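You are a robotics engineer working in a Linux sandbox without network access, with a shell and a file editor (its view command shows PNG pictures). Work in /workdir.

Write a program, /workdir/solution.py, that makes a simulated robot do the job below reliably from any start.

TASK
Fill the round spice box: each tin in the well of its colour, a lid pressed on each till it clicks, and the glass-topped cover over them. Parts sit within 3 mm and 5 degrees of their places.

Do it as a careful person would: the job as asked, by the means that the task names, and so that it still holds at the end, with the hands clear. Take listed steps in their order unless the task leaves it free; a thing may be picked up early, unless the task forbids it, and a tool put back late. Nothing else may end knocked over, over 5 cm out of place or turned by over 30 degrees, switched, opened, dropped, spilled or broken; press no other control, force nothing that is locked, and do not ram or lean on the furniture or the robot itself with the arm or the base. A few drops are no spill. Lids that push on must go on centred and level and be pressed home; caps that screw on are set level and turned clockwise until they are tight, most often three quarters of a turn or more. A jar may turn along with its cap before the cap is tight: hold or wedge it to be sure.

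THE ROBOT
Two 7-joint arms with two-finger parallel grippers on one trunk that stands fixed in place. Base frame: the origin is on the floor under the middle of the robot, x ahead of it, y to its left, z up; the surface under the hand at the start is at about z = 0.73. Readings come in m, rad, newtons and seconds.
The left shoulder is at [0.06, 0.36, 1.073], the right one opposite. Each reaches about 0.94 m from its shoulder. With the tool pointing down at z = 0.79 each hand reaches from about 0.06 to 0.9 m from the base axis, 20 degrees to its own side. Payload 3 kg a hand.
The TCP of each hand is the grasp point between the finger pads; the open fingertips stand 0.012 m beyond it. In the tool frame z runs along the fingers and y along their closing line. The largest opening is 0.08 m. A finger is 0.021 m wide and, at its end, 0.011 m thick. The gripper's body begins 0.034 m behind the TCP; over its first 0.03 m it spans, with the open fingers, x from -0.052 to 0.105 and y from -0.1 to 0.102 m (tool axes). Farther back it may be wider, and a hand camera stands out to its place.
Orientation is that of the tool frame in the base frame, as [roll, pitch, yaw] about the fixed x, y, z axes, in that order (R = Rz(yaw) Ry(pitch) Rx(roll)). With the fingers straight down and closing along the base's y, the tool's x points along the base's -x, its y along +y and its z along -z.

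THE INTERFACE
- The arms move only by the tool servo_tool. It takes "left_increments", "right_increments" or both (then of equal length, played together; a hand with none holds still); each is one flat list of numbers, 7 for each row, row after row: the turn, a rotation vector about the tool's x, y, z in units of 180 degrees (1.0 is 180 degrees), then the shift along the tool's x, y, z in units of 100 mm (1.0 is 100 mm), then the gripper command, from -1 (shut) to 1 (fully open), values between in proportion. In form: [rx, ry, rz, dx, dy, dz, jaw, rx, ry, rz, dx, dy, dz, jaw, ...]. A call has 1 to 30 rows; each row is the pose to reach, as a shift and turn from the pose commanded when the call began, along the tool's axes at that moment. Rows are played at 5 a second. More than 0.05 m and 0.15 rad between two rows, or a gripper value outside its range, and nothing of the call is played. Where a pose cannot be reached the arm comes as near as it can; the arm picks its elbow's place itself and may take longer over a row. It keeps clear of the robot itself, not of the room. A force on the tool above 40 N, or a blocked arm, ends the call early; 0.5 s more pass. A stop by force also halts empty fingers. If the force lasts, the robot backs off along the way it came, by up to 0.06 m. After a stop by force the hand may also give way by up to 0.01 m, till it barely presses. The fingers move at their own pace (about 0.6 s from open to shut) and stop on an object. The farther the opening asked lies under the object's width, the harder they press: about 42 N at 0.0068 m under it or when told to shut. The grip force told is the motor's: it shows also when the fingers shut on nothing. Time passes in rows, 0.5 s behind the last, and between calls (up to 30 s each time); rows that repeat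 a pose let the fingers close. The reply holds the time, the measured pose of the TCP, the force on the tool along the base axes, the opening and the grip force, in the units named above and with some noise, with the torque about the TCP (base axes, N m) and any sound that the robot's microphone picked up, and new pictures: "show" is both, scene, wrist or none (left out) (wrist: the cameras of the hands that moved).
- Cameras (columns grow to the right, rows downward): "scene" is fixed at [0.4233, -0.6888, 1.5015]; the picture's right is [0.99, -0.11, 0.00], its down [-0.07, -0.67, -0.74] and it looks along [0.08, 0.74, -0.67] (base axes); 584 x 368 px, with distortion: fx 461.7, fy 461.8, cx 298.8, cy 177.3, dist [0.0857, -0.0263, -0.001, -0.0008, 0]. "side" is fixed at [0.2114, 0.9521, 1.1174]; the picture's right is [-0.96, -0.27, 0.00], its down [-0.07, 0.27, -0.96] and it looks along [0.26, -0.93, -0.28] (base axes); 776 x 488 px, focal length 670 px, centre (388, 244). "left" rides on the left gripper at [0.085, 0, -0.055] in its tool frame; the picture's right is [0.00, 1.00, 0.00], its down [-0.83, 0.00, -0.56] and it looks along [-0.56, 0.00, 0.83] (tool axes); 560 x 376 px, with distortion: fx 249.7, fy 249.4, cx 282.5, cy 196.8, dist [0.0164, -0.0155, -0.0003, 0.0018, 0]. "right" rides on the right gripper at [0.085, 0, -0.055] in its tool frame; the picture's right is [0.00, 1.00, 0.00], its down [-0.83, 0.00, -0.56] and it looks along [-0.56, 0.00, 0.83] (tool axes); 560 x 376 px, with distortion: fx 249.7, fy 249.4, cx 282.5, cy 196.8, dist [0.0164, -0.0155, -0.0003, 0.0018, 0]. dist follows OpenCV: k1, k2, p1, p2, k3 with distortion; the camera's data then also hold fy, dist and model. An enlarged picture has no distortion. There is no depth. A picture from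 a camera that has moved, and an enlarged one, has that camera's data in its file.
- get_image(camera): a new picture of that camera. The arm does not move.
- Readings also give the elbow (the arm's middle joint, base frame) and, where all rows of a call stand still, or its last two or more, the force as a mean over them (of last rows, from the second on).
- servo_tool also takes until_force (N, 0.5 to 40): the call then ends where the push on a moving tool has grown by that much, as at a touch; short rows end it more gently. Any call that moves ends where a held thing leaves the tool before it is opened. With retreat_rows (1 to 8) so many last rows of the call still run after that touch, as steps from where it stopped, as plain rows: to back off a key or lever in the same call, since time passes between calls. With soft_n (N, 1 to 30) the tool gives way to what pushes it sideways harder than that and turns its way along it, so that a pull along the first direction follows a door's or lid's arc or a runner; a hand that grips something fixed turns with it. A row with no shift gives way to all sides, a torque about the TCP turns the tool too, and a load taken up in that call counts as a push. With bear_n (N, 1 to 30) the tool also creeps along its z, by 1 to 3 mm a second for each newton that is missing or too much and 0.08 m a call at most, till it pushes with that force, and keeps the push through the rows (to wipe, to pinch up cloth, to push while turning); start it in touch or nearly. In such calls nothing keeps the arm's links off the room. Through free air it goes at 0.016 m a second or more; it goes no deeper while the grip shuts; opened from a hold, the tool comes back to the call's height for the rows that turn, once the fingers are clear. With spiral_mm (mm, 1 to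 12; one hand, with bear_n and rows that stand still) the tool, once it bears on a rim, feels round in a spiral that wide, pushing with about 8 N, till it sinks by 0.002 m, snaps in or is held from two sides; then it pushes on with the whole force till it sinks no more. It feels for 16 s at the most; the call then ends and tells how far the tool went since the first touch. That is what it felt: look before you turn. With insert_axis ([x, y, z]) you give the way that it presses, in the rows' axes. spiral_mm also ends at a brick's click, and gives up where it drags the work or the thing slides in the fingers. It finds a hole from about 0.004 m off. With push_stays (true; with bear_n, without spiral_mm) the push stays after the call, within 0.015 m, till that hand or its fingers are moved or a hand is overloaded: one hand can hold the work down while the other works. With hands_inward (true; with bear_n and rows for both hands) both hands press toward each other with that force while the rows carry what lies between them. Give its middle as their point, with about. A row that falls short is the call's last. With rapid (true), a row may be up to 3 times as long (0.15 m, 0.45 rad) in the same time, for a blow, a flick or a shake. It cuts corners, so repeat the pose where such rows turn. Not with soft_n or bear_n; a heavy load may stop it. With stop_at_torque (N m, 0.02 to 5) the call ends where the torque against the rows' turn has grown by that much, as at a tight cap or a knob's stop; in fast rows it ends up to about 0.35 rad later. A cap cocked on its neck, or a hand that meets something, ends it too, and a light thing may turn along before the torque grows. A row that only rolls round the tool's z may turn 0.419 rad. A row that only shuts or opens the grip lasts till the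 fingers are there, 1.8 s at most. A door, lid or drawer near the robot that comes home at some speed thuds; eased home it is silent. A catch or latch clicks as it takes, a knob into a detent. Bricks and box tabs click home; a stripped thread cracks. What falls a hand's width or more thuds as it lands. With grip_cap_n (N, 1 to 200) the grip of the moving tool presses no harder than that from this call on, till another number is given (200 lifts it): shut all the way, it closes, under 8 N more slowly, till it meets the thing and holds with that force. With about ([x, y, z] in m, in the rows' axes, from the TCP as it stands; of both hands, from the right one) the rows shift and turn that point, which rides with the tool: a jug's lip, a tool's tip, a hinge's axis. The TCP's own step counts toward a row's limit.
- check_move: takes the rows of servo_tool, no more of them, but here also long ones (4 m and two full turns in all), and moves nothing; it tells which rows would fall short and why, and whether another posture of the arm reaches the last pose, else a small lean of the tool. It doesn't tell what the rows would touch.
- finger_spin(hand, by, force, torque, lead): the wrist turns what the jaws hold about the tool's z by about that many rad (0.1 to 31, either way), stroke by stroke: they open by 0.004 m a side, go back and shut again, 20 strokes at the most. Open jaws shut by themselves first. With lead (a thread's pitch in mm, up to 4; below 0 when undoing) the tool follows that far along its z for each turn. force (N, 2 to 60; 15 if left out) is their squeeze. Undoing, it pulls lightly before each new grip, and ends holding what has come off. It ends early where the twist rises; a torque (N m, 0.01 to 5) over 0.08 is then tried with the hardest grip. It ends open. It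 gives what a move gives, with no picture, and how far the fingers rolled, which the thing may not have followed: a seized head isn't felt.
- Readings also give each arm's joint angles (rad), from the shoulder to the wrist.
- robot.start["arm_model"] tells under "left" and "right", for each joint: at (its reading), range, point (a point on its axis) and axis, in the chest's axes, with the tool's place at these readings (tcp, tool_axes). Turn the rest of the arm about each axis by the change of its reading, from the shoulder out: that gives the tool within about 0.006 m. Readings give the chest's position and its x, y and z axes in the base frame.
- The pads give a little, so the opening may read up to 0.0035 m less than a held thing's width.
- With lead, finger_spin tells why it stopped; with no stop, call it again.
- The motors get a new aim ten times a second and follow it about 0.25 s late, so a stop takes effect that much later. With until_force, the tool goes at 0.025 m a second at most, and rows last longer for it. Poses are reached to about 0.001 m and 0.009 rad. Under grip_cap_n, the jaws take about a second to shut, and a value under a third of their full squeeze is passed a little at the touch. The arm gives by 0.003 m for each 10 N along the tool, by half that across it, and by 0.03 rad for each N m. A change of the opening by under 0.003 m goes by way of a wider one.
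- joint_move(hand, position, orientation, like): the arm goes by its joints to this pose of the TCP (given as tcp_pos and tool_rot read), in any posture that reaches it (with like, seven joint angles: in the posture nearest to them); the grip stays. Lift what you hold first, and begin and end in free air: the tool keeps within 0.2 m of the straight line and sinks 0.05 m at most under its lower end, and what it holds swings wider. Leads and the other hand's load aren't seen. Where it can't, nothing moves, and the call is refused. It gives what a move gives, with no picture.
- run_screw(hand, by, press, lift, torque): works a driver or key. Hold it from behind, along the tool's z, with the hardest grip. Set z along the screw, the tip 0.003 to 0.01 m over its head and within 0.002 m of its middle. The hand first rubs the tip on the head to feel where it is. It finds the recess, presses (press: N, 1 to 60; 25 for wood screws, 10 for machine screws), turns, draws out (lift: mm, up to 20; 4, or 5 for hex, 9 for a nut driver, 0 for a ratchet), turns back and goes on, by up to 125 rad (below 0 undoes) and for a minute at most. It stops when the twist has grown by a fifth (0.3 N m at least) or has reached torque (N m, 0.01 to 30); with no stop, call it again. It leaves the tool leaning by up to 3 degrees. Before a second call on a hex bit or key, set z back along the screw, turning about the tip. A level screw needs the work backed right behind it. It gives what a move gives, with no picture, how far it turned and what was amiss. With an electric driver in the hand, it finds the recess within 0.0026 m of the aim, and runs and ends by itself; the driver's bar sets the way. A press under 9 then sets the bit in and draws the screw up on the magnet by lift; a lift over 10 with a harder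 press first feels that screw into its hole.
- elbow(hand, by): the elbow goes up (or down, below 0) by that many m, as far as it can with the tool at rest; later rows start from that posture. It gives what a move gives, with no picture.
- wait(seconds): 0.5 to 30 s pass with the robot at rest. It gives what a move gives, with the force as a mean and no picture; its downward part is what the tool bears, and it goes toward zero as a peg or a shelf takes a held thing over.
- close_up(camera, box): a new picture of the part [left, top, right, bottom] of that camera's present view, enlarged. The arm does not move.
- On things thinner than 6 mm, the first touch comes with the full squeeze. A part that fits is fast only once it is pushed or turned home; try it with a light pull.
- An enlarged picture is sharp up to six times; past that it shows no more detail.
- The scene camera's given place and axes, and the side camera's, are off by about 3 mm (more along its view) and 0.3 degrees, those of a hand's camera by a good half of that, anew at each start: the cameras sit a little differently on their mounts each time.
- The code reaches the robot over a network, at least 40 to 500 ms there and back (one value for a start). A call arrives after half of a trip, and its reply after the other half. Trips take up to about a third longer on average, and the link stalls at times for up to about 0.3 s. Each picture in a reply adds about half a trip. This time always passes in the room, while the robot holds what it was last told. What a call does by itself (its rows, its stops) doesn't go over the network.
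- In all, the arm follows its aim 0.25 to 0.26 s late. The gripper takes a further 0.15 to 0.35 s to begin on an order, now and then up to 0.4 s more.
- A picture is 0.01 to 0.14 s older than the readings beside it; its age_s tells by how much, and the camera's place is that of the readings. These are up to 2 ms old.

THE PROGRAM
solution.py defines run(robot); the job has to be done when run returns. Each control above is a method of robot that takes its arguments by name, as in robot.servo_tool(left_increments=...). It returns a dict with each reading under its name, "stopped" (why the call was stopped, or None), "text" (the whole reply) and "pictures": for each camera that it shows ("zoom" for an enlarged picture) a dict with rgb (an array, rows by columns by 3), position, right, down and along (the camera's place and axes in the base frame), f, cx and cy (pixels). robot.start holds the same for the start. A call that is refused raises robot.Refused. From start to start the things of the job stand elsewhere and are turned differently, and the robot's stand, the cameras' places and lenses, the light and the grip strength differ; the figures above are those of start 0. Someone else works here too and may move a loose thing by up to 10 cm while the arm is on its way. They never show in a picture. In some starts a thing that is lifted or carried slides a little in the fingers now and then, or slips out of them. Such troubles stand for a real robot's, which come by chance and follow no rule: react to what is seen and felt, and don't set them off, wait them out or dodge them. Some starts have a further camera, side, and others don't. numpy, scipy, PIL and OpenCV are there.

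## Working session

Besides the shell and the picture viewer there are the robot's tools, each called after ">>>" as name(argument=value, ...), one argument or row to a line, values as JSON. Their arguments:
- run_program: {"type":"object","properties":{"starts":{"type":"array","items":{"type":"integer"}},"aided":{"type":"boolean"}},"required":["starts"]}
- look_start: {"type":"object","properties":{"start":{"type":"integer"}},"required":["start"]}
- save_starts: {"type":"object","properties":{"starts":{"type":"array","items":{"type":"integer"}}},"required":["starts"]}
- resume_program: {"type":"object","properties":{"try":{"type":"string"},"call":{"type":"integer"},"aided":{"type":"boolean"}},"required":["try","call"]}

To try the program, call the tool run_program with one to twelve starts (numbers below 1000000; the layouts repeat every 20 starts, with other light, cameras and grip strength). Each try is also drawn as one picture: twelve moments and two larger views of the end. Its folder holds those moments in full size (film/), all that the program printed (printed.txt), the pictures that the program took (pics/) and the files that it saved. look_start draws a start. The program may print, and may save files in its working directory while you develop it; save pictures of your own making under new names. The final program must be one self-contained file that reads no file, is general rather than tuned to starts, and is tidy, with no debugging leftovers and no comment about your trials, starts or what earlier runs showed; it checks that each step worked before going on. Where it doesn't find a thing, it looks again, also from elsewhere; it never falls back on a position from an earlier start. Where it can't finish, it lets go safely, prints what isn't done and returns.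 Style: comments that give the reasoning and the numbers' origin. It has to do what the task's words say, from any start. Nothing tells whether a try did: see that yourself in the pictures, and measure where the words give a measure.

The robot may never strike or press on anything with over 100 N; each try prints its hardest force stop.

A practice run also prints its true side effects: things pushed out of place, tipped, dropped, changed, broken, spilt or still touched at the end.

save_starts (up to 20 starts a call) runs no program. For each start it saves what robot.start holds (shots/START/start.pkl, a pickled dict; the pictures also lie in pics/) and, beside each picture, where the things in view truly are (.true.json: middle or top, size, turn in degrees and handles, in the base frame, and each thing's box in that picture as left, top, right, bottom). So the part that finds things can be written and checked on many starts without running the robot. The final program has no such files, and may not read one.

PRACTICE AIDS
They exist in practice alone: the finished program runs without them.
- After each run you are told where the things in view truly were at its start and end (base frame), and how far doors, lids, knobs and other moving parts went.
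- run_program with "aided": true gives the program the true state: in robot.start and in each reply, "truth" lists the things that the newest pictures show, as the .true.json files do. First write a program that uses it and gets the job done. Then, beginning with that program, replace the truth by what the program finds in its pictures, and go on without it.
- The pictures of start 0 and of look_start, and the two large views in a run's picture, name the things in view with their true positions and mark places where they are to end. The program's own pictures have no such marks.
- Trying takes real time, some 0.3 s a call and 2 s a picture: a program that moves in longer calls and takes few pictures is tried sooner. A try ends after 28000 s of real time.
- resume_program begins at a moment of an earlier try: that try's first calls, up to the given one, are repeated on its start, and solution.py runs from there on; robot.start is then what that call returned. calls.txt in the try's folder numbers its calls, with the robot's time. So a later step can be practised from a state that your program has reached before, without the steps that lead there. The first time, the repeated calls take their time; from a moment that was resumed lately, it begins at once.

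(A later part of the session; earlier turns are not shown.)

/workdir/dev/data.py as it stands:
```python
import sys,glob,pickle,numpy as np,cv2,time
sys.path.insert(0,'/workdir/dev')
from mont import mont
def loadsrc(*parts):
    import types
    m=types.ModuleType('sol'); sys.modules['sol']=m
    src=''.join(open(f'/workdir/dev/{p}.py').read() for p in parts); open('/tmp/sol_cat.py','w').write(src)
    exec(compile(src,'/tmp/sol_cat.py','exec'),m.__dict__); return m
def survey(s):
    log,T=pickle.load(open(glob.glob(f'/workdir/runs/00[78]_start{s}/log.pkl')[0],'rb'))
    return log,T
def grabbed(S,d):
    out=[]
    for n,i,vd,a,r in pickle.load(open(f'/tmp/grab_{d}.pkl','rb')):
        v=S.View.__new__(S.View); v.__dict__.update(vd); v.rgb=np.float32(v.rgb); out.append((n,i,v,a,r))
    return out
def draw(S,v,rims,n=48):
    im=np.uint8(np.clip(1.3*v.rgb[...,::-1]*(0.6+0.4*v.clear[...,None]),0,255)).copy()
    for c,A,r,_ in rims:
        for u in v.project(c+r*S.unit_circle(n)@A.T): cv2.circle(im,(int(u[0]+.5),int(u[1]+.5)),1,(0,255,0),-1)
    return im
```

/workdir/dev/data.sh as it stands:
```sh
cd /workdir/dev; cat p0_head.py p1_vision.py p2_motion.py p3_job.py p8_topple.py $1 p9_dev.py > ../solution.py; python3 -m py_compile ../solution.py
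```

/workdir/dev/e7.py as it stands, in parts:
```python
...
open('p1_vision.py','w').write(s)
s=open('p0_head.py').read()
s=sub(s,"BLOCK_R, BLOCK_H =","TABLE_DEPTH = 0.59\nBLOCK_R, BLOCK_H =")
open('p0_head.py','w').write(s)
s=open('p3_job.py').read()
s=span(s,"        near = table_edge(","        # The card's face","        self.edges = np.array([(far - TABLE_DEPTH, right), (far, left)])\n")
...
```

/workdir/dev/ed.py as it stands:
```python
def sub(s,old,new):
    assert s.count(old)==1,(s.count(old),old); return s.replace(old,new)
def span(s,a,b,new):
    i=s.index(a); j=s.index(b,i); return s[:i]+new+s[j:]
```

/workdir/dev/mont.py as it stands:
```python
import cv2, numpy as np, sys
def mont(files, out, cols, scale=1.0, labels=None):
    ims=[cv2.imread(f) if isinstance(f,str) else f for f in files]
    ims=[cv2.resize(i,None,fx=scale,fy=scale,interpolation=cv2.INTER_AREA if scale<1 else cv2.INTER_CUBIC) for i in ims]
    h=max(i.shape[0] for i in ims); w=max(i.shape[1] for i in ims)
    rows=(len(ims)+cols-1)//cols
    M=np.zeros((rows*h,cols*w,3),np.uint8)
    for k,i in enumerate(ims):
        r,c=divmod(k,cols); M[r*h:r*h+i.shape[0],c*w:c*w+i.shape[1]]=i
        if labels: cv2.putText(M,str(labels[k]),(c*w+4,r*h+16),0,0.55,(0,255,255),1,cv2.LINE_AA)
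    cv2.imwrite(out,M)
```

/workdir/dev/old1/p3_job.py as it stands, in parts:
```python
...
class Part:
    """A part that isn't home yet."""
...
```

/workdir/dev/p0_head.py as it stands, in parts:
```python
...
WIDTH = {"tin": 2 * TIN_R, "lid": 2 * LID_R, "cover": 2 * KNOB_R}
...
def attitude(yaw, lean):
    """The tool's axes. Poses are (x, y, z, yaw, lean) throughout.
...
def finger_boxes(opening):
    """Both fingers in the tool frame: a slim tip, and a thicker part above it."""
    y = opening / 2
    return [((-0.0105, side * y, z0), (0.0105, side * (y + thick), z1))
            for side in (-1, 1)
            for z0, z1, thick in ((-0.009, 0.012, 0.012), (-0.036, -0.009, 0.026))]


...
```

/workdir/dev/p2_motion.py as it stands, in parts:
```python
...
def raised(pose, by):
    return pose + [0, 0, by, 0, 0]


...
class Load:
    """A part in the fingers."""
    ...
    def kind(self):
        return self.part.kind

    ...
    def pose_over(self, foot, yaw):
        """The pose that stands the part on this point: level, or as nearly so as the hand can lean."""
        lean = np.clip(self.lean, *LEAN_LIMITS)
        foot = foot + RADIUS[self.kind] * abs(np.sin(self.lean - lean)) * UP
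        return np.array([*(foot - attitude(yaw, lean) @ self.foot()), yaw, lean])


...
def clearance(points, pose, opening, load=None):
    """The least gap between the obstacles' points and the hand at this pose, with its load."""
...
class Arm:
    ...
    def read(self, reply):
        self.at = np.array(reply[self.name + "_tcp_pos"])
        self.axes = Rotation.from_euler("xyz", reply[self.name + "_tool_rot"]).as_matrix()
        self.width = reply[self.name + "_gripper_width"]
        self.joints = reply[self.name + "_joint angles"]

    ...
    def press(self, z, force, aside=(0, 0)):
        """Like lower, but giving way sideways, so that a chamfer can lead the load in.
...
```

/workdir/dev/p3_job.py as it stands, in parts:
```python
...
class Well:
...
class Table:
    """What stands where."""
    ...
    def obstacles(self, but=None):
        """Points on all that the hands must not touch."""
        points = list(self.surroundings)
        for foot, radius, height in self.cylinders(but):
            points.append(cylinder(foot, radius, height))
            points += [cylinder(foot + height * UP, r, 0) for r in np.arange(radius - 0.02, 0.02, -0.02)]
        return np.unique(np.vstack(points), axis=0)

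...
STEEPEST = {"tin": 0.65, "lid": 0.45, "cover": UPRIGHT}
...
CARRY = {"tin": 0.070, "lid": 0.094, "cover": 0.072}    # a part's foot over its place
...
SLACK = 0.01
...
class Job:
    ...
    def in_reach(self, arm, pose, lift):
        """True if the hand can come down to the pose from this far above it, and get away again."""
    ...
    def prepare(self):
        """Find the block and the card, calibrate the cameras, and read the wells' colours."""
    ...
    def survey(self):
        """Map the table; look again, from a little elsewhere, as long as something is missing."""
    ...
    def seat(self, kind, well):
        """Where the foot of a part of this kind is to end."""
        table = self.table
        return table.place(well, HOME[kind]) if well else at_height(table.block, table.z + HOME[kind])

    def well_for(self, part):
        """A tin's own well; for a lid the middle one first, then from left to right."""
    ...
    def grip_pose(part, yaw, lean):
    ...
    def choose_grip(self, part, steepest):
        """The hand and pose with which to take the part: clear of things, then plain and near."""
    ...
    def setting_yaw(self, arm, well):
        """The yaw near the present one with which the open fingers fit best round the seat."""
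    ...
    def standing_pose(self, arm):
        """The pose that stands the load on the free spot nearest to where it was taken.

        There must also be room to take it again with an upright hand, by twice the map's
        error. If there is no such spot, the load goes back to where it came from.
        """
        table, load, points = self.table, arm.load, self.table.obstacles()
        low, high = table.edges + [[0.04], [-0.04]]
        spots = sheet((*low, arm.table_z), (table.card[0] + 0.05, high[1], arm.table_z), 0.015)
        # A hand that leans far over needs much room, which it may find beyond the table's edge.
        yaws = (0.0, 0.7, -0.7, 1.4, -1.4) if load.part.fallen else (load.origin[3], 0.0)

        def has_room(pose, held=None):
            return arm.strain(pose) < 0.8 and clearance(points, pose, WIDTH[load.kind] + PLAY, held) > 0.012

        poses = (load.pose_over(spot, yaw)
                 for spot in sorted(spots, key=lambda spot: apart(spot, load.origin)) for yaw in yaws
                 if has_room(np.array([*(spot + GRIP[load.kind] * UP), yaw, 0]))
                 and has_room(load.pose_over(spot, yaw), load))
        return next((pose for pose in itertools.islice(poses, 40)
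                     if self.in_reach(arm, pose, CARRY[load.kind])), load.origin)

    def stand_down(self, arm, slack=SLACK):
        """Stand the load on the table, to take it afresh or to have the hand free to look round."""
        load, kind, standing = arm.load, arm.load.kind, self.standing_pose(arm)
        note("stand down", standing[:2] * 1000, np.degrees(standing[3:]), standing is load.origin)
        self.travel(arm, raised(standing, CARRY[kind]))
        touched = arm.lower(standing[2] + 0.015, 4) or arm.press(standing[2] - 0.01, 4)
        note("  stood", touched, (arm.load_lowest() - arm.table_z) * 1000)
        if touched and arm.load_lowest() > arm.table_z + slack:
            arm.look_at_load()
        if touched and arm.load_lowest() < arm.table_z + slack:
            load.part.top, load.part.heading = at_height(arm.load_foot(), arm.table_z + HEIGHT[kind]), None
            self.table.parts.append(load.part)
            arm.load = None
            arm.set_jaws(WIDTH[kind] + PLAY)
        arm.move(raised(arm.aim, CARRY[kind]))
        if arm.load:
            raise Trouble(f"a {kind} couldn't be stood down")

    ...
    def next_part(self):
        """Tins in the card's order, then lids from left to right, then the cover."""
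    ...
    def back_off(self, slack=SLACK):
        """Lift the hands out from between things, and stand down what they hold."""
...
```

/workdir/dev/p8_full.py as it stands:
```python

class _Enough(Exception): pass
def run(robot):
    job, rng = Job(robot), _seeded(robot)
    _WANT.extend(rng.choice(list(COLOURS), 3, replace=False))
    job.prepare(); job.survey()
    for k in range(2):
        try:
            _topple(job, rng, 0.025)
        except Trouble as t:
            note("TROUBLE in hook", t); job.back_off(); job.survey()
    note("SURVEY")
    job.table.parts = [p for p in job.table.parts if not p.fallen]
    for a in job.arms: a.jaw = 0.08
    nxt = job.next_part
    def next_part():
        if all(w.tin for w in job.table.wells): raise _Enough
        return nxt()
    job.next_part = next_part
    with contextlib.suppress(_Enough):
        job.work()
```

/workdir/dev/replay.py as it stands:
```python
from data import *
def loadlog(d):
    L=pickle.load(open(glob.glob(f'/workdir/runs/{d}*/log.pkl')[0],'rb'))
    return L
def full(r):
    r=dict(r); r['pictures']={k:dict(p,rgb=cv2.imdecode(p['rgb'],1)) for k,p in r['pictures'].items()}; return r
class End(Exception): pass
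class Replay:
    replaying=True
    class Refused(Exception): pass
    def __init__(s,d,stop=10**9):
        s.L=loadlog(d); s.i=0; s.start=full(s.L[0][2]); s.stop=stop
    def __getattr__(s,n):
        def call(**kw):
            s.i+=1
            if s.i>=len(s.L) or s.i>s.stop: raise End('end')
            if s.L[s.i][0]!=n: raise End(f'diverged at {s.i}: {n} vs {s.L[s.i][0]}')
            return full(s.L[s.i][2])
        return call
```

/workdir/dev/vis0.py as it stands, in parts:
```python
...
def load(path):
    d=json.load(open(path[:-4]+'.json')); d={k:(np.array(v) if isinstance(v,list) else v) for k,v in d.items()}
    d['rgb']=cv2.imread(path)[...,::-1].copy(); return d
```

View /tmp/m.png

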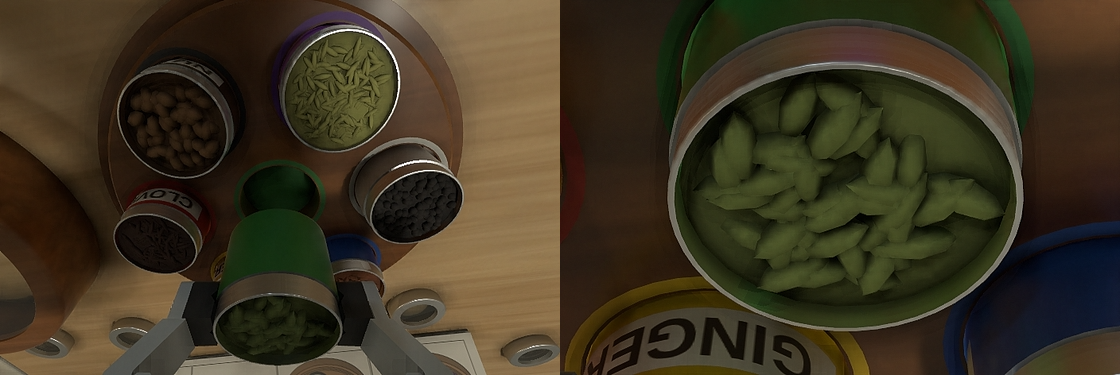

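```bash
cd /workdir && cat > dev/t50.py <<'E'
# every release at the block in aided tries: geometry of the neighbours, and whether they tilted
import pickle,numpy as np,glob,sys
from scipy.spatial.transform import Rotation as Rot
rows=[]
for f in sorted(glob.glob(f'runs/{sys.argv[1]}*/log.pkl')):
    L=pickle.load(open(f,'rb'))
    if not isinstance(L,list) or not L[0][2].get('truth'): continue
    for i,(n,kw,r) in enumerate(L):
        if n!='servo_tool' or not r.get('truth'): continue
        h='left' if 'left_increments' in kw else 'right'; inc=kw[h+'_increments']
        if len(inc)!=7 or inc[-1]<0 or inc[-1]>0.5: continue
        p=np.array(r[h+'_tcp_pos']); R=Rot.from_euler('xyz',r[h+'_tool_rot']).as_matrix()
        T=[t for t in r['truth'] if ' tin' in t['name'] and t['centre'][2]>0.76]
        own=[t for t in T if np.hypot(*(np.array(t['centre'])-p)[:2])<0.02]
        if not own: continue
        for t in T:
            q=(np.array([*t['centre'][:2],0.786])-p)@R
            if 0.05<np.hypot(*q[:2])<0.08 and abs(q[0])<0.045:
                rows.append((t['tilt'],f.split('/')[1],i,own[0]['name'][:6],t['name'][:6],np.round(abs(q[:2])*1000).tolist(),round((own[0]['foot_top_z'][1]-p[2])*1000,1),round(r[h+'_gripper_width']*1000,1)))
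for r in sorted(rows,key=lambda r:(r[5][0])): print(*r)
E
python3 dev/t50.py 03 | awk '{print}' | head -150
```

```text
1 031_start29 239 green  red cl [0.0, 69.0] 4.2 51.5
1 031_start29 239 green  white  [0.0, 69.0] 4.2 51.5
3 030_start24 348 green  red cl [1.0, 69.0] 5.0 53.0
0 030_start26 306 white  green  [1.0, 69.0] 4.4 52.4
0 030_start27 247 red cl green  [1.0, 69.0] 4.2 53.3
1 030_start28 257 white  green  [1.0, 69.0] 5.1 52.2
0 031_start24 211 green  red cl [1.0, 68.0] 3.9 53.4
0 031_start29 268 black  purple [1.0, 70.0] 4.5 53.1
0 030_start27 216 white  green  [2.0, 69.0] 4.0 53.1
0 031_start24 242 black  purple [2.0, 68.0] 4.1 52.6
1 031_start32 273 white  green  [2.0, 69.0] 6.2 52.3
2 031_start32 303 yellow blue c [2.0, 69.0] 4.8 52.2
3 030_start24 348 green  white  [3.0, 69.0] 5.0 53.0
0 031_start24 211 green  white  [3.0, 68.0] 3.9 53.4
0 030_start25 209 white  green  [4.0, 70.0] 4.7 52.5
0 031_start25 265 blue c yellow [5.0, 68.0] 3.8 53.3
0 031_start31 354 purple black  [11.0, 70.0] 4.4 53.4
5 031_start30 294 green  red cl [12.0, 69.0] 6.0 52.8
6 031_start30 294 green  white  [12.0, 68.0] 6.0 52.8
0 030_start27 164 yellow blue c [28.0, 62.0] 2.7 53.5
0 030_start24 418 black  purple [33.0, 59.0] 6.7 52.5
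0 030_start26 198 yellow blue c [33.0, 60.0] 2.9 53.2
0 031_start31 162 yellow blue c [33.0, 60.0] 3.8 52.6
0 031_start30 137 yellow blue c [34.0, 59.0] 0.0 53.4
0 031_start31 210 white  green  [34.0, 57.0] 3.8 53.4
0 031_start25 187 red cl yellow [35.0, 58.0] 3.9 52.5
0 030_start24 418 black  green  [36.0, 57.0] 6.7 52.5
0 031_start29 131 yellow blue c [36.0, 56.0] 4.6 52.6
0 030_start25 180 purple black  [37.0, 57.0] 4.9 52.6
0 031_start24 131 yellow blue c [37.0, 57.0] 5.0 53.4
0 030_start25 148 yellow blue c [38.0, 57.0] 4.9 52.6
0 030_start26 246 purple black  [38.0, 57.0] 4.2 53.3
0 031_start30 233 purple black  [38.0, 55.0] 6.5 52.7
0 030_start27 200 purple black  [39.0, 57.0] 5.8 53.1
0 030_start28 172 yellow blue c [39.0, 56.0] 5.9 52.6
0 030_start28 188 red cl green  [39.0, 56.0] 5.6 52.6
0 030_start28 220 purple black  [40.0, 55.0] 5.2 52.8
0 031_start25 235 white  green  [40.0, 54.0] 4.2 52.7
0 031_start32 257 purple black  [40.0, 54.0] 6.0 52.5
0 030_start26 214 red cl green  [41.0, 54.0] 4.4 52.3
0 031_start31 178 red cl green  [41.0, 54.0] 5.3 52.5
0 030_start24 134 yellow blue c [42.0, 54.0] 5.1 53.2
0 031_start25 219 purple black  [42.0, 53.0] 4.5 52.4
```

```bash
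cd /workdir && python3 - <<'E'
import pickle,numpy as np,cv2,sys
sys.path.insert(0,'dev')
from data import *
S=loadsrc('p0_head','p1_vision','p2_motion','p3_job')
from scipy.spatial.transform import Rotation as Rot
np.set_printoptions(precision=4,suppress=True,linewidth=200)
L=pickle.load(open('runs/031_start31/log.pkl','rb'))
for i in (216,217,247,248,275,276,303,304,331,332,333):
    n,kw,r=L[i]; h='left'
    p=np.array(r[h+'_tcp_pos']); R=Rot.from_euler('xyz',r[h+'_tool_rot']).as_matrix()
    print(i,p,np.degrees(r[h+'_tool_rot']).round(),'F',np.array(r[h+'_contact_force']),'F tool',(np.array(r[h+'_contact_force'])@R).round(1),'M tool',(np.array(r[h+'_moment'])@R).round(2),r[h+'_gripper_width'],(r['stopped'] or '')[:20])
    for t in r['truth']:
        if np.hypot(*(np.array(t['centre'])-p)[:2])<0.1: print('      ',t['name'],t['centre'],t['tilt'],'in tool',((np.array(t['centre'])-p)@R*1000).round())
E
grep -E "card|edges" runs/031_start31/notes.txt | head -4
```

```text
216 [0.6398 0.2024 0.7915] [-180.   31. -105.] F [ 0.7  0.3 -0.4] F tool [-0.2 -0.6  0.6] M tool [0.01 0.02 0.02] 0.0586 
       purple fennel tin [0.645, 0.216, 0.753] 90 in tool [ 8. -2. 40.]
       window lid [0.605, 0.17, 0.736] 0 in tool [63. 25. 26.]
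217 [0.642  0.2024 0.7663] [-180.   31. -105.] F [-0.6  0.6  0.4] F tool [-0.6  0.7 -0.1] M tool [0.02 0.05 0.02] 0.0586 stopped in row 8 (le
       purple fennel tin [0.645, 0.216, 0.753] 90 in tool [-5.  1. 19.]
       window lid [0.605, 0.17, 0.736] 0 in tool [51. 27.  5.]
247 [0.6441 0.2022 0.7906] [-180.   12. -105.] F [-0.5 -0.1 -0.1] F tool [0.2 0.5 0.1] M tool [-0.01  0.01 -0.01] 0.0577 
       purple fennel tin [0.645, 0.216, 0.753] 90 in tool [-6.  3. 40.]
       window lid [0.605, 0.17, 0.736] 0 in tool [51. 30. 45.]
248 [0.6438 0.2015 0.7675] [-180.   12. -105.] F [ 0.5  0.5 -0.2] F tool [-0.6 -0.4  0.3] M tool [ 0.02 -0.03 -0.  ] 0.0577 stopped in row 7 (le
       purple fennel tin [0.645, 0.216, 0.753] 90 in tool [-11.   3.  17.]
       window lid [0.605, 0.17, 0.736] 0 in tool [46. 29. 23.]
275 [0.6424 0.2035 0.7926] [180. -34.  75.] F [ 0.4  0.6 -0.4] F tool [0.3 0.2 0.7] M tool [ 0.01 -0.03 -0.01] 0.0578 
       purple fennel tin [0.645, 0.216, 0.753] 90 in tool [-12.  -1.  40.]
       window lid [0.605, 0.17, 0.736] 0 in tool [-67. -28.  23.]
276 [0.6438 0.2018 0.768 ] [180. -34.  75.] F [-0.5 -1.1 -0.5] F tool [-1.3 -0.2 -0.3] M tool [-0.03 -0.01  0.  ] 0.0578 stopped in row 8 (le
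       purple fennel tin [0.645, 0.216, 0.753] 90 in tool [ 3. -3. 20.]
       window lid [0.605, 0.17, 0.736] 0 in tool [-52. -29.   3.]
303 [0.6424 0.2048 0.7912] [-180.  -46.   75.] F [-0.4 -0.7 -0.7] F tool [-1.  -0.2 -0.1] M tool [0.05 0.04 0.02] 0.0579 
       purple fennel tin [0.645, 0.216, 0.753] 90 in tool [-19.  -0.  35.]
       window lid [0.605, 0.17, 0.736] 0 in tool [-70. -27.   8.]
304 [0.6408 0.2043 0.7717] [180. -46.  75.] F [ 0.1  0.3 -0.3] F tool [0.  0.  0.4] M tool [-0.03 -0.02 -0.01] 0.0579 stopped in row 7 (le
       purple fennel tin [0.645, 0.216, 0.753] 90 in tool [-5.  1. 22.]
       window lid [0.605, 0.17, 0.736] 0 in tool [-55. -26.  -5.]
331 [0.6415 0.2011 0.7916] [ 180.   32. -105.] F [0.1 0.3 0.7] F tool [-0.6 -0.  -0.4] M tool [-0.03 -0.01  0.  ] 0.0581 
       purple fennel tin [0.645, 0.216, 0.753] 90 in tool [ 7.  0. 41.]
       window lid [0.605, 0.17, 0.736] 0 in tool [63. 27. 27.]
332 [0.6424 0.2011 0.7619] [-180.   31. -105.] F [-1.6 -0.7  2.5] F tool [-0.4  1.3 -2.7] M tool [0.23 0.1  0.02] 0.0581 
       purple fennel tin [0.645, 0.216, 0.753] 90 in tool [-8.  1. 15.]
       window lid [0.605, 0.17, 0.736] 0 in tool [47. 28.  1.]
333 [0.642  0.2007 0.7614] [-180.   32. -105.] F [-0.5  1.2  2.4] F tool [-2.1  0.8 -1.5] M tool [ 0.15  0.01 -0.09] 0.0446 
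       purple fennel tin [0.646, 0.215, 0.753] 90 in tool [-8. -0. 15.]
       window lid [0.605, 0.17, 0.736] 0 in tool [47. 28.  1.]
17 #12 card 0.96 [702.00 65.00 -17.45]
73 #46 card 0.88 [704.00 62.00 -26.18]
73 #46 edges 191.00 333.00 -372.00
157 #93 card 0.91 [704.50 63.50 -17.45]
```

```bash
cd /workdir/dev && python3 - <<'E'
from ed import *
s=open('p0_head.py').read()
s=sub(s,'''    """Both fingers in the tool frame: a slim tip, and a thicker part above it."""''','''    """Both fingers in the tool frame: a slim tip, and from 16 mm up (by touch) a thicker part."""''')
s=sub(s,'((-0.009, 0.012, 0.012), (-0.036, -0.009, 0.026))','((-0.004, 0.012, 0.012), (-0.036, -0.004, 0.026))')
open('p0_head.py','w').write(s)
s=open('p3_job.py').read()
s=sub(s,'''        # A hand that leans far over needs much room, which it may find beyond the table's edge.
        yaws = (0.0, 0.7, -0.7, 1.4, -1.4) if load.part.fallen else (load.origin[3], 0.0)
''','''        # A hand that leans far over does so best sideways, where the wrist has most freedom.
        yaws = (1.4, -1.4, 0.7, -0.7, 0.0) if load.part.fallen else (load.origin[3], 0.0)
''')
s=sub(s,'''                     if self.in_reach(arm, pose, CARRY[load.kind])), load.origin)
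''','''                     if self.in_reach(arm, raised(pose, -SLACK), CARRY[load.kind])), load.origin)
''')
s=sub(s,'arm.press(standing[2] - 0.01, 4)','arm.press(standing[2] - SLACK, 4)')
open('p3_job.py','w').write(s)
E
cat > t51.py <<'E'
# plan all grips and setting yaws from each layout's first survey
from replay import *
from multiprocessing import Pool
import os
def one(d):
    cv2.setNumThreads(1)
    S=loadsrc('p0_head','p1_vision','p2_motion','p3_job'); S.note=lambda *a:None
    f=f'/workdir/dev/first_{d}.pkl'
    R=Replay(d); j=S.Job(R)
    if not os.path.exists(f):
        try: j.back_off(); j.prepare(); j.survey()
        except End as e: return d+' '+str(e)
        T=j.table
        pickle.dump(dict(z=T.z,block=T.block,card=T.card,surroundings=T.surroundings,edges=T.edges,wells=[vars(w) for w in T.wells],parts=[vars(p) for p in T.parts]),open(f,'wb'))
    m=pickle.load(open(f,'rb')); T=j.table=S.Table()
    for k in 'z block card surroundings edges'.split(): setattr(T,k,m[k])
    T.wells=[S.Well(**w) for w in m['wells']]; T.parts=[S.Part(**p) for p in m['parts']]
    j.in_reach=lambda *a:True; out=[]
    while T.parts:
        p=j.next_part()
        try: arm,pose=j.choose_grip(p,S.STEEPEST[p.kind])
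        except S.Trouble: out.append('NOGRIP'); T.parts.remove(p); continue
        gap=S.clearance(T.obstacles(p),pose,S.WIDTH[p.kind]+S.PLAY)
        well=j.well_for(p); T.parts.remove(p); lean=min(pose[4],0) if pose[4]>S.UPRIGHT else pose[4]
        pose=S.Job.grip_pose(p,pose[3],lean) if lean!=pose[4] else pose
        arm.aim=pose; arm.load=S.Load(p,(p.top-pose[:3])@S.attitude(*pose[3:]),lean,pose)
        yaw=j.setting_yaw(arm,well); sp=arm.load.pose_over(j.seat(p.kind,well),yaw)
        g2=S.clearance(T.obstacles(well),sp,S.WIDTH[p.kind]+S.RELEASE); arm.load=None
        if well: setattr(well,p.kind,True)
        out.append(f'{p.kind[0]}{gap*1000:.0f}/{g2*1000:.0f}({np.degrees(yaw):.0f})')
    return d[-3:]+' '+' '.join(out)
ds=[f.split('/')[-2] for f in sorted(glob.glob('/workdir/runs/02[57]_start1[67]?/log.pkl'))]
with Pool(4) as P:
    for r in P.imap(one,ds): print(r,flush=True)
E
nproc; ls /workdir/runs/02[057]_*/log.pkl | wc -l; ls /workdir/runs/027_start170
```

```text
2
0
calls.txt
film
film.png
pics
printed.txt
solution.pyls: cannot access '/workdir/runs/02[057]_*/log.pkl': No such file or directory
```

```bash
cd /workdir/dev && python3 - <<'E'
import glob
by={}
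for f in sorted(glob.glob('/workdir/runs/*/log.pkl')):
    d=f.split('/')[-2]
    if int(d[:3])>=9: by.setdefault(int(d.split('start')[1].split('_')[0])%20,[]).append(d)
for k in sorted(by): print(k,by[k])
E
```

```text
0 ['019_start100']
1 ['010_start41', '019_start101', '024_start141', '028_start21', '029_start21']
2 ['010_start42', '019_start102', '024_start142', '029_start22']
3 ['011_start43', '016_start63', '018_start83', '026_start143', '029_start23']
4 ['011_start44', '016_start64', '026_start144', '030_start24', '031_start24']
5 ['011_start45', '016_start65', '018_start85', '019_start105', '030_start25', '031_start25']
6 ['019_start106', '030_start26']
7 ['019_start107', '030_start27']
8 ['010_start48', '016_start68', '018_start88', '030_start28']
9 ['019_start109', '022_start129', '030_start29', '031_start29']
10 ['019_start110', '031_start30']
11 ['031_start31']
12 ['011_start52', '016_start72', '018_start92', '031_start32']
13 ['019_start113']
15 ['011_start55', '018_start95', '019_start115']
19 ['011_start59', '018_start99']
```

```bash
cd /workdir/dev && sed -i "s|^ds=.*|ds='019_start100 029_start21 029_start22 029_start23 031_start24 031_start25 030_start26 030_start27 030_start28 031_start29 031_start30 031_start31 031_start32 019_start113 019_start115 018_start99'.split()|; s/Pool(4)/Pool(2)/" t51.py && time timeout 560 python3 t51.py
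```

```text
100 t8/9(20) t9/9(0) t20/6(-30) t9/6(40) t30/9(0) t42/6(-30) t22/1(-25) l14/7(-25) l10/7(-85) l22/5(-20) l10/5(-20) l17/5(-30) l9/5(40) l10/4(35) c50/20(0)
t21 t13/9(0) t24/9(0) t10/7(-40) t29/9(35) t29/9(0) t35/6(-40) t47/1(25) l9/7(25) l10/5(-40) l10/5(-30) l9/5(20) l10/5(30) l9/5(-40) l14/5(25) c50/20(0)
t22 t9/9(0) t10/9(10) t17/8(-40) t8/9(35) t32/9(0) t30/7(-40) t20/1(25) l9/7(25) l8/5(30) l9/6(-30) l9/5(25) l11/5(30) l9/5(-35) l9/4(25) c50/20(0)
t23 t11/9(-35) t8/9(5) t13/6(-25) t12/9(45) t40/9(0) t45/7(-30) t19/2(-25) l10/6(-20) l11/6(40) l10/6(-20) l14/6(-20) l14/5(-25) l10/6(40) l14/5(35) c50/20(0)
t24 t29/9(0) t30/9(0) t33/9(-40) t32/8(35) t29/9(0) t10/9(-40) t19/2(-30) l12/6(25) l8/6(-35) l8/6(25) l9/5(-30) l10/6(30) l14/6(-35) l9/5(90) c50/20(0)
t25 t11/9(0) t29/9(0) t10/9(-35) t10/8(40) t39/9(0) t34/9(-35) t36/1(30) l10/7(35) l9/5(35) l8/6(-25) l8/6(-25) l14/6(-30) l9/6(90) l14/5(35) c50/20(0)
t26 t10/9(-10) t19/9(0) t14/8(-35) t32/8(35) t31/9(0) t29/9(-40) t16/2(-30) l8/6(-30) l9/6(-35) l8/6(25) l13/6(25) l23/6(30) l10/6(-35) l14/5(90) c50/20(0)
t27 t33/9(0) t14/9(0) t10/8(-35) t9/6(35) t29/9(0) t36/6(-35) t17/2(30) l11/8(-30) l9/8(-90) l12/5(30) l9/5(30) l11/5(35) l9/5(-35) l14/4(30) c50/20(0)
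t28 t28/9(0) t19/9(0) t29/7(-35) t24/9(40) t15/9(0) t50/7(-35) t39/1(-30) l13/7(-30) l8/6(35) l8/6(-25) l9/6(-25) l14/5(-30) l9/6(35) l10/4(-30) c50/20(0)
t29 t9/9(-15) t10/9(-15) t31/9(-40) t11/6(35) t31/9(0) t50/9(-40) t18/1(30) l8/7(-90) l11/5(35) l8/6(-30) l8/5(-30) l7/5(35) l13/5(-35) l14/5(30) c50/20(0)
t30 t10/9(15) t13/9(0) t13/9(-35) t29/9(40) t34/9(0) t39/7(-35) t38/1(30) l12/7(-30) l6/7(-90) l8/5(-25) l9/5(30) l12/5(-30) l8/5(35) l11/5(90) c50/20(0)
t31 t29/9(0) t11/9(-15) t20/9(-45) t11/9(30) t45/9(0) t24/8(-45) t17/1(20) l11/6(-40) l8/6(25) l8/5(20) l11/6(-35) l8/6(25) l10/6(-40) l11/5(20) c50/20(0)
t32 t14/9(0) t37/9(0) t30/9(-35) t9/8(40) t50/9(0) t30/9(-35) t21/1(30) l8/7(-25) l7/5(35) l8/6(-25) l17/6(-25) l11/6(-30) l10/5(35) l11/5(35) c50/20(0)
113 t11/9(0) t18/9(0) t21/8(-35) t16/9(40) t8/9(-20) t17/7(-35) t20/2(30) l10/6(30) l27/6(35) l9/6(-25) l11/6(-25) l8/6(-30) l14/6(35) l8/5(-90) c50/20(0)
115 t16/9(0) t10/9(0) t29/8(-35) t17/9(40) t50/9(0) t8/9(-75) t21/2(30) l14/6(-30) l16/6(35) l8/6(-25) l7/6(-25) l14/6(-30) l13/6(35) l10/5(90) c50/20(0)
t99 t14/9(0) t29/9(0) t17/7(-35) t33/9(40) t8/9(-20) t50/7(-35) t19/1(-30) l8/7(30) l10/7(-90) l8/6(-25) l15/5(30) l14/5(-30) l9/5(85) l10/5(-30) c50/20(0)
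real	3m36.243s
user	6m42.338s
sys	0m19.580s
```

```bash
cd /workdir && sh dev/data.sh p8_full.py
```

```text
(no output)
```

>>> run_program(
  starts=[33,34,35,36,37,38],
  aided=true,
)

```text
start 33: the program ran to its end; ended at 497 s after 272 calls; force stops 0; side effects: none; picture: runs/032_start33/film.png
truly, at the start (base frame, m): round spice block middle [0.435, 0.023, 0.745], turned -88.0 degrees; green cardamom tin middle [0.422, 0.181, 0.752], turned -133.0 degrees; red cloves tin middle [0.617, 0.272, 0.752], turned -111.0 degrees; yellow ginger tin middle [0.374, 0.282, 0.752], turned -54.0 degrees; blue cinnamon tin middle [0.536, 0.274, 0.752], turned 94.0 degrees; white pepper tin middle [0.343, 0.189, 0.752], turned -89.0 degrees; purple fennel tin middle [0.502, 0.184, 0.752], turned -75.0 degrees; black nutmeg tin middle [0.728, 0.28, 0.752], turned 26.0 degrees; glass-topped cover middle [0.422, -0.235, 0.768], turned 108.0 degrees; window lid middle [0.63, 0.2, 0.736], turned 90.0 degrees; window lid middle [0.617, 0.127, 0.736], turned 109.0 degrees; window lid middle [0.634, 0.005, 0.736], turned 115.0 degrees; window lid middle [0.611, -0.122, 0.736], turned 3.0 degrees; window lid middle [0.743, -0.296, 0.736], turned -108.0 degrees; window lid middle [0.608, -0.213, 0.736], turned 92.0 degrees; window lid middle [0.633, -0.296, 0.736], turned 17.0 degrees
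truly, at the end (base frame, m): round spice block middle [0.436, 0.023, 0.745], turned -88.0 degrees; green cardamom tin middle [0.436, 0.023, 0.764], turned -133.0 degrees; red cloves tin middle [0.438, -0.045, 0.764], turned -71.0 degrees; yellow ginger tin middle [0.496, -0.009, 0.764], turned -53.0 degrees; blue cinnamon tin middle [0.494, 0.059, 0.764], turned 22.0 degrees; white pepper tin middle [0.433, 0.091, 0.764], turned 22.0 degrees; purple fennel tin middle [0.376, 0.056, 0.764], turned -110.0 degrees; black nutmeg tin middle [0.378, -0.013, 0.764], turned 86.0 degrees; glass-topped cover middle [0.422, -0.235, 0.768], turned 108.0 degrees; window lid middle [0.63, 0.2, 0.736], turned 90.0 degrees; window lid middle [0.617, 0.127, 0.736], turned 109.0 degrees; window lid middle [0.634, 0.005, 0.736], turned 115.0 degrees; window lid middle [0.611, -0.122, 0.736], turned 3.0 degrees; window lid middle [0.743, -0.296, 0.736], turned -108.0 degrees; window lid middle [0.608, -0.213, 0.736], turned 92.0 degrees; window lid middle [0.633, -0.296, 0.736], turned 17.0 degrees
troubles 0 calls 273 pictures 63 real 375s cpu 47s

start 34: the program ran to its end; ended at 543 s after 295 calls; force stops 0; side effects: none; picture: runs/032_start34/film.png
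truly, at the start (base frame, m): round spice block middle [0.503, 0.083, 0.745], turned -85.0 degrees; green cardamom tin middle [0.506, 0.264, 0.752], turned -134.0 degrees; red cloves tin middle [0.682, 0.329, 0.752], turned -101.0 degrees; yellow ginger tin middle [0.416, 0.328, 0.752], turned 37.0 degrees; blue cinnamon tin middle [0.58, 0.244, 0.752], turned -83.0 degrees; white pepper tin middle [0.409, 0.247, 0.752], turned -69.0 degrees; purple fennel tin middle [0.752, 0.324, 0.752], turned 178.0 degrees; black nutmeg tin middle [0.596, 0.34, 0.752], turned 125.0 degrees; glass-topped cover middle [0.515, -0.167, 0.768], turned 89.0 degrees; window lid middle [0.678, 0.258, 0.736], turned 97.0 degrees; window lid middle [0.673, 0.167, 0.736], turned 109.0 degrees; window lid middle [0.671, 0.083, 0.736], turned 48.0 degrees; window lid middle [0.672, 0.006, 0.736], turned 86.0 degrees; window lid middle [0.671, -0.064, 0.736], turned 94.0 degrees; window lid middle [0.67, -0.182, 0.736], turned -71.0 degrees; window lid middle [0.787, -0.242, 0.736], turned -37.0 degrees
truly, at the end (base frame, m): round spice block middle [0.503, 0.084, 0.745], turned -85.0 degrees; green cardamom tin middle [0.503, 0.084, 0.764], turned -134.0 degrees; red cloves tin middle [0.509, 0.016, 0.764], turned -130.0 degrees; yellow ginger tin middle [0.564, 0.055, 0.764], turned -172.0 degrees; blue cinnamon tin middle [0.56, 0.123, 0.764], turned -83.0 degrees; white pepper tin middle [0.498, 0.152, 0.764], turned -99.0 degrees; purple fennel tin middle [0.442, 0.114, 0.764], turned 128.0 degrees; black nutmeg tin middle [0.447, 0.046, 0.764], turned 125.0 degrees; glass-topped cover middle [0.515, -0.167, 0.768], turned 89.0 degrees; window lid middle [0.678, 0.258, 0.736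], turned 97.0 degrees; window lid middle [0.673, 0.167, 0.736], turned 109.0 degrees; window lid middle [0.671, 0.083, 0.736], turned 48.0 degrees; window lid middle [0.672, 0.006, 0.736], turned 86.0 degrees; window lid middle [0.671, -0.064, 0.736], turned 94.0 degrees; window lid middle [0.67, -0.182, 0.736], turned -71.0 degrees; window lid middle [0.787, -0.242, 0.736], turned -37.0 degrees
Looking again: the hand touched something beside a tin
Looking again: a tin is no longer where it was seen
troubles 2 calls 296 pictures 81 real 427s cpu 73s

start 35: the program ran to its end; ended at 734 s after 402 calls; force stops 0; side effects: none; picture: runs/032_start35/film.png
truly, at the start (base frame, m): round spice block middle [0.467, 0.071, 0.745], turned -89.0 degrees; green cardamom tin middle [0.46, 0.24, 0.752], turned 80.0 degrees; red cloves tin middle [0.619, 0.345, 0.752], turned -82.0 degrees; yellow ginger tin middle [0.38, 0.355, 0.752], turned -131.0 degrees; blue cinnamon tin middle [0.54, 0.256, 0.752], turned -172.0 degrees; white pepper tin middle [0.369, 0.236, 0.752], turned -86.0 degrees; purple fennel tin middle [0.782, 0.311, 0.752], turned 102.0 degrees; black nutmeg tin middle [0.518, 0.341, 0.752], turned -60.0 degrees; glass-topped cover middle [0.454, -0.171, 0.768], turned -89.0 degrees; window lid middle [0.622, 0.272, 0.736], turned 73.0 degrees; window lid middle [0.625, 0.178, 0.736], turned 73.0 degrees; window lid middle [0.626, 0.08, 0.736], turned 102.0 degrees; window lid middle [0.622, 0.002, 0.736], turned 98.0 degrees; window lid middle [0.628, -0.072, 0.736], turned 81.0 degrees; window lid middle [0.625, -0.178, 0.736], turned -36.0 degrees; window lid middle [0.762, -0.258, 0.736], turned 25.0 degrees
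truly, at the end (base frame, m): round spice block middle [0.467, 0.071, 0.745], turned -89.0 degrees; green cardamom tin middle [0.467, 0.071, 0.764], turned 80.0 degrees; red cloves tin middle [0.469, 0.003, 0.764], turned -42.0 degrees; yellow ginger tin middle [0.527, 0.038, 0.764], turned -166.0 degrees; blue cinnamon tin middle [0.525, 0.106, 0.764], turned -173.0 degrees; white pepper tin middle [0.465, 0.139, 0.764], turned -116.0 degrees; purple fennel tin middle [0.407, 0.103, 0.764], turned 102.0 degrees; black nutmeg tin middle [0.568, 0.192, 0.752], turned -117.0 degrees; glass-topped cover middle [0.454, -0.171, 0.768], turned -89.0 degrees; window lid middle [0.622, 0.272, 0.736], turned 73.0 degrees; window lid middle [0.628, 0.178, 0.736], turned 73.0 degrees; window lid middle [0.626, 0.08, 0.736], turned 102.0 degrees; window lid middle [0.622, 0.002, 0.736], turned 98.0 degrees; window lid middle [0.628, -0.072, 0.736], turned 81.0 degrees; window lid middle [0.625, -0.178, 0.736], turned -36.0 degrees; window lid middle [0.762, -0.258, 0.736], turned 25.0 degrees
Looking again: the tin slipped out of the left hand
Looking again: the place for a tin is no longer where it was
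Looking again: the place for a tin is no longer where it was
Looking again: the tin slipped out of the left hand
Looking again: the place for a tin is no longer where it was
Not done: the black tin, the lid of the green tin, the lid of the blue tin, the lid of the white tin, the lid of the purple tin, the lid of the black tin, the lid of the red tin, the lid of the yellow tin, the cover
troubles 6 calls 403 pictures 114 real 558s cpu 97s

start 36: the program ran to its end; ended at 579 s after 296 calls; force stops 0; side effects: none; picture: runs/032_start36/film.png
truly, at the start (base frame, m): round spice block middle [0.41, -0.02, 0.745], turned -90.0 degrees; green cardamom tin middle [0.412, 0.177, 0.752], turned -85.0 degrees; red cloves tin middle [0.396, 0.247, 0.752], turned -77.0 degrees; yellow ginger tin middle [0.321, 0.241, 0.752], turned 31.0 degrees; blue cinnamon tin middle [0.504, 0.143, 0.752], turned 159.0 degrees; white pepper tin middle [0.337, 0.145, 0.752], turned -99.0 degrees; purple fennel tin middle [0.65, 0.233, 0.752], turned -69.0 degrees; black nutmeg tin middle [0.532, 0.237, 0.752], turned -70.0 degrees; glass-topped cover middle [0.421, -0.249, 0.768], turned -90.0 degrees; window lid middle [0.581, 0.152, 0.736], turned 79.0 degrees; window lid middle [0.572, 0.065, 0.736], turned 89.0 degrees; window lid middle [0.582, -0.008, 0.736], turned 82.0 degrees; window lid middle [0.586, -0.101, 0.736], turned 87.0 degrees; window lid middle [0.59, -0.171, 0.736], turned 82.0 degrees; window lid middle [0.599, -0.269, 0.736], turned 81.0 degrees; window lid middle [0.705, -0.323, 0.736], turned 46.0 degrees
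truly, at the end (base frame, m): round spice block middle [0.41, -0.02, 0.745], turned -90.0 degrees; green cardamom tin middle [0.41, -0.02, 0.764], turned -85.0 degrees; red cloves tin middle [0.41, -0.088, 0.764], turned -42.0 degrees; yellow ginger tin middle [0.47, -0.054, 0.764], turned 29.0 degrees; blue cinnamon tin middle [0.468, 0.014, 0.764], turned 90.0 degrees; white pepper tin middle [0.411, 0.048, 0.764], turned 148.0 degrees; purple fennel tin middle [0.352, 0.014, 0.764], turned -79.0 degrees; black nutmeg tin middle [0.352, -0.054, 0.764], turned -71.0 degrees; glass-topped cover middle [0.421, -0.249, 0.768], turned -90.0 degrees; window lid middle [0.581, 0.152, 0.736], turned 79.0 degrees; window lid middle [0.574, 0.064, 0.736], turned 89.0 degrees; window lid middle [0.582, -0.008, 0.736], turned 82.0 degrees; window lid middle [0.586, -0.101, 0.736], turned 87.0 degrees; window lid middle [0.59, -0.171, 0.736], turned 82.0 degrees; window lid middle [0.599, -0.269, 0.736], turned 81.0 degrees; window lid middle [0.705, -0.323, 0.736], turned 46.0 degrees
Looking again: a tin is no longer where it was seen
troubles 1 calls 297 pictures 71 real 447s cpu 70s

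start 37: the program ran to its end; ended at 528 s after 255 calls; force stops 0; side effects: none; picture: runs/032_start37/film.png
truly, at the start (base frame, m): round spice block middle [0.38, 0.028, 0.745], turned -89.0 degrees; green cardamom tin middle [0.415, 0.204, 0.752], turned -124.0 degrees; red cloves tin middle [0.668, 0.268, 0.752], turned -103.0 degrees; yellow ginger tin middle [0.324, 0.267, 0.752], turned -84.0 degrees; blue cinnamon tin middle [0.49, 0.189, 0.752], turned -93.0 degrees; white pepper tin middle [0.328, 0.194, 0.752], turned -76.0 degrees; purple fennel tin middle [0.405, 0.285, 0.752], turned 65.0 degrees; black nutmeg tin middle [0.498, 0.295, 0.752], turned 180.0 degrees; glass-topped cover middle [0.377, -0.236, 0.768], turned -115.0 degrees; window lid middle [0.589, 0.269, 0.736], turned -78.0 degrees; window lid middle [0.572, 0.161, 0.736], turned 17.0 degrees; window lid middle [0.565, 0.053, 0.736], turned 69.0 degrees; window lid middle [0.586, -0.061, 0.736], turned 82.0 degrees; window lid middle [0.58, -0.295, 0.736], turned -170.0 degrees; window lid middle [0.59, -0.215, 0.736], turned 94.0 degrees; window lid middle [0.683, -0.305, 0.736], turned -15.0 degrees
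truly, at the end (base frame, m): round spice block middle [0.38, 0.028, 0.745], turned -89.0 degrees; green cardamom tin middle [0.381, 0.028, 0.764], turned -123.0 degrees; red cloves tin middle [0.381, -0.039, 0.764], turned -33.0 degrees; yellow ginger tin middle [0.439, -0.005, 0.764], turned -84.0 degrees; blue cinnamon tin middle [0.439, 0.063, 0.764], turned -148.0 degrees; white pepper tin middle [0.38, 0.097, 0.764], turned -56.0 degrees; purple fennel tin middle [0.321, 0.061, 0.764], turned 30.0 degrees; black nutmeg tin middle [0.322, -0.006, 0.764], turned 180.0 degrees; glass-topped cover middle [0.377, -0.236, 0.768], turned -115.0 degrees; window lid middle [0.589, 0.269, 0.736], turned -78.0 degrees; window lid middle [0.572, 0.161, 0.736], turned 17.0 degrees; window lid middle [0.565, 0.053, 0.736], turned 69.0 degrees; window lid middle [0.586, -0.061, 0.736], turned 82.0 degrees; window lid middle [0.58, -0.295, 0.736], turned -170.0 degrees; window lid middle [0.59, -0.215, 0.736], turned 94.0 degrees; window lid middle [0.683, -0.305, 0.736], turned -15.0 degrees
troubles 0 calls 256 pictures 60 real 378s cpu 44s

start 38: the program ran to its end; ended at 569 s after 246 calls; force stops 0; side effects: none; picture: runs/032_start38/film.png
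truly, at the start (base frame, m): round spice block middle [0.492, 0.087, 0.745], turned -91.0 degrees; green cardamom tin middle [0.498, 0.257, 0.752], turned -128.0 degrees; red cloves tin middle [0.612, 0.341, 0.752], turned -12.0 degrees; yellow ginger tin middle [0.41, 0.34, 0.752], turned -9.0 degrees; blue cinnamon tin middle [0.586, 0.235, 0.752], turned -96.0 degrees; white pepper tin middle [0.418, 0.239, 0.752], turned -98.0 degrees; purple fennel tin middle [0.533, 0.352, 0.752], turned 38.0 degrees; black nutmeg tin middle [0.724, 0.332, 0.752], turned -85.0 degrees; glass-topped cover middle [0.511, -0.171, 0.768], turned 9.0 degrees; window lid middle [0.689, 0.258, 0.736], turned 90.0 degrees; window lid middle [0.669, 0.174, 0.736], turned 106.0 degrees; window lid middle [0.68, 0.093, 0.736], turned 84.0 degrees; window lid middle [0.646, 0.013, 0.736], turned 106.0 degrees; window lid middle [0.68, -0.07, 0.736], turned 85.0 degrees; window lid middle [0.696, -0.146, 0.736], turned 88.0 degrees; window lid middle [0.737, -0.227, 0.736], turned -74.0 degrees
truly, at the end (base frame, m): round spice block middle [0.492, 0.087, 0.745], turned -91.0 degrees; green cardamom tin middle [0.492, 0.087, 0.764], turned 124.0 degrees; red cloves tin middle [0.491, 0.019, 0.764], turned -12.0 degrees; yellow ginger tin middle [0.55, 0.053, 0.764], turned 26.0 degrees; blue cinnamon tin middle [0.551, 0.12, 0.764], turned -96.0 degrees; white pepper tin middle [0.493, 0.154, 0.764], turned -29.0 degrees; purple fennel tin middle [0.434, 0.121, 0.764], turned 73.0 degrees; black nutmeg tin middle [0.432, 0.054, 0.764], turned -86.0 degrees; glass-topped cover middle [0.511, -0.171, 0.768], turned 9.0 degrees; window lid middle [0.689, 0.258, 0.736], turned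 90.0 degrees; window lid middle [0.669, 0.174, 0.736], turned 106.0 degrees; window lid middle [0.68, 0.093, 0.736], turned 84.0 degrees; window lid middle [0.644, 0.013, 0.736], turned 106.0 degrees; window lid middle [0.68, -0.07, 0.736], turned 85.0 degrees; window lid middle [0.696, -0.146, 0.736], turned 88.0 degrees; window lid middle [0.737, -0.227, 0.736], turned -74.0 degrees
troubles 0 calls 247 pictures 60 real 413s cpu 49s
```

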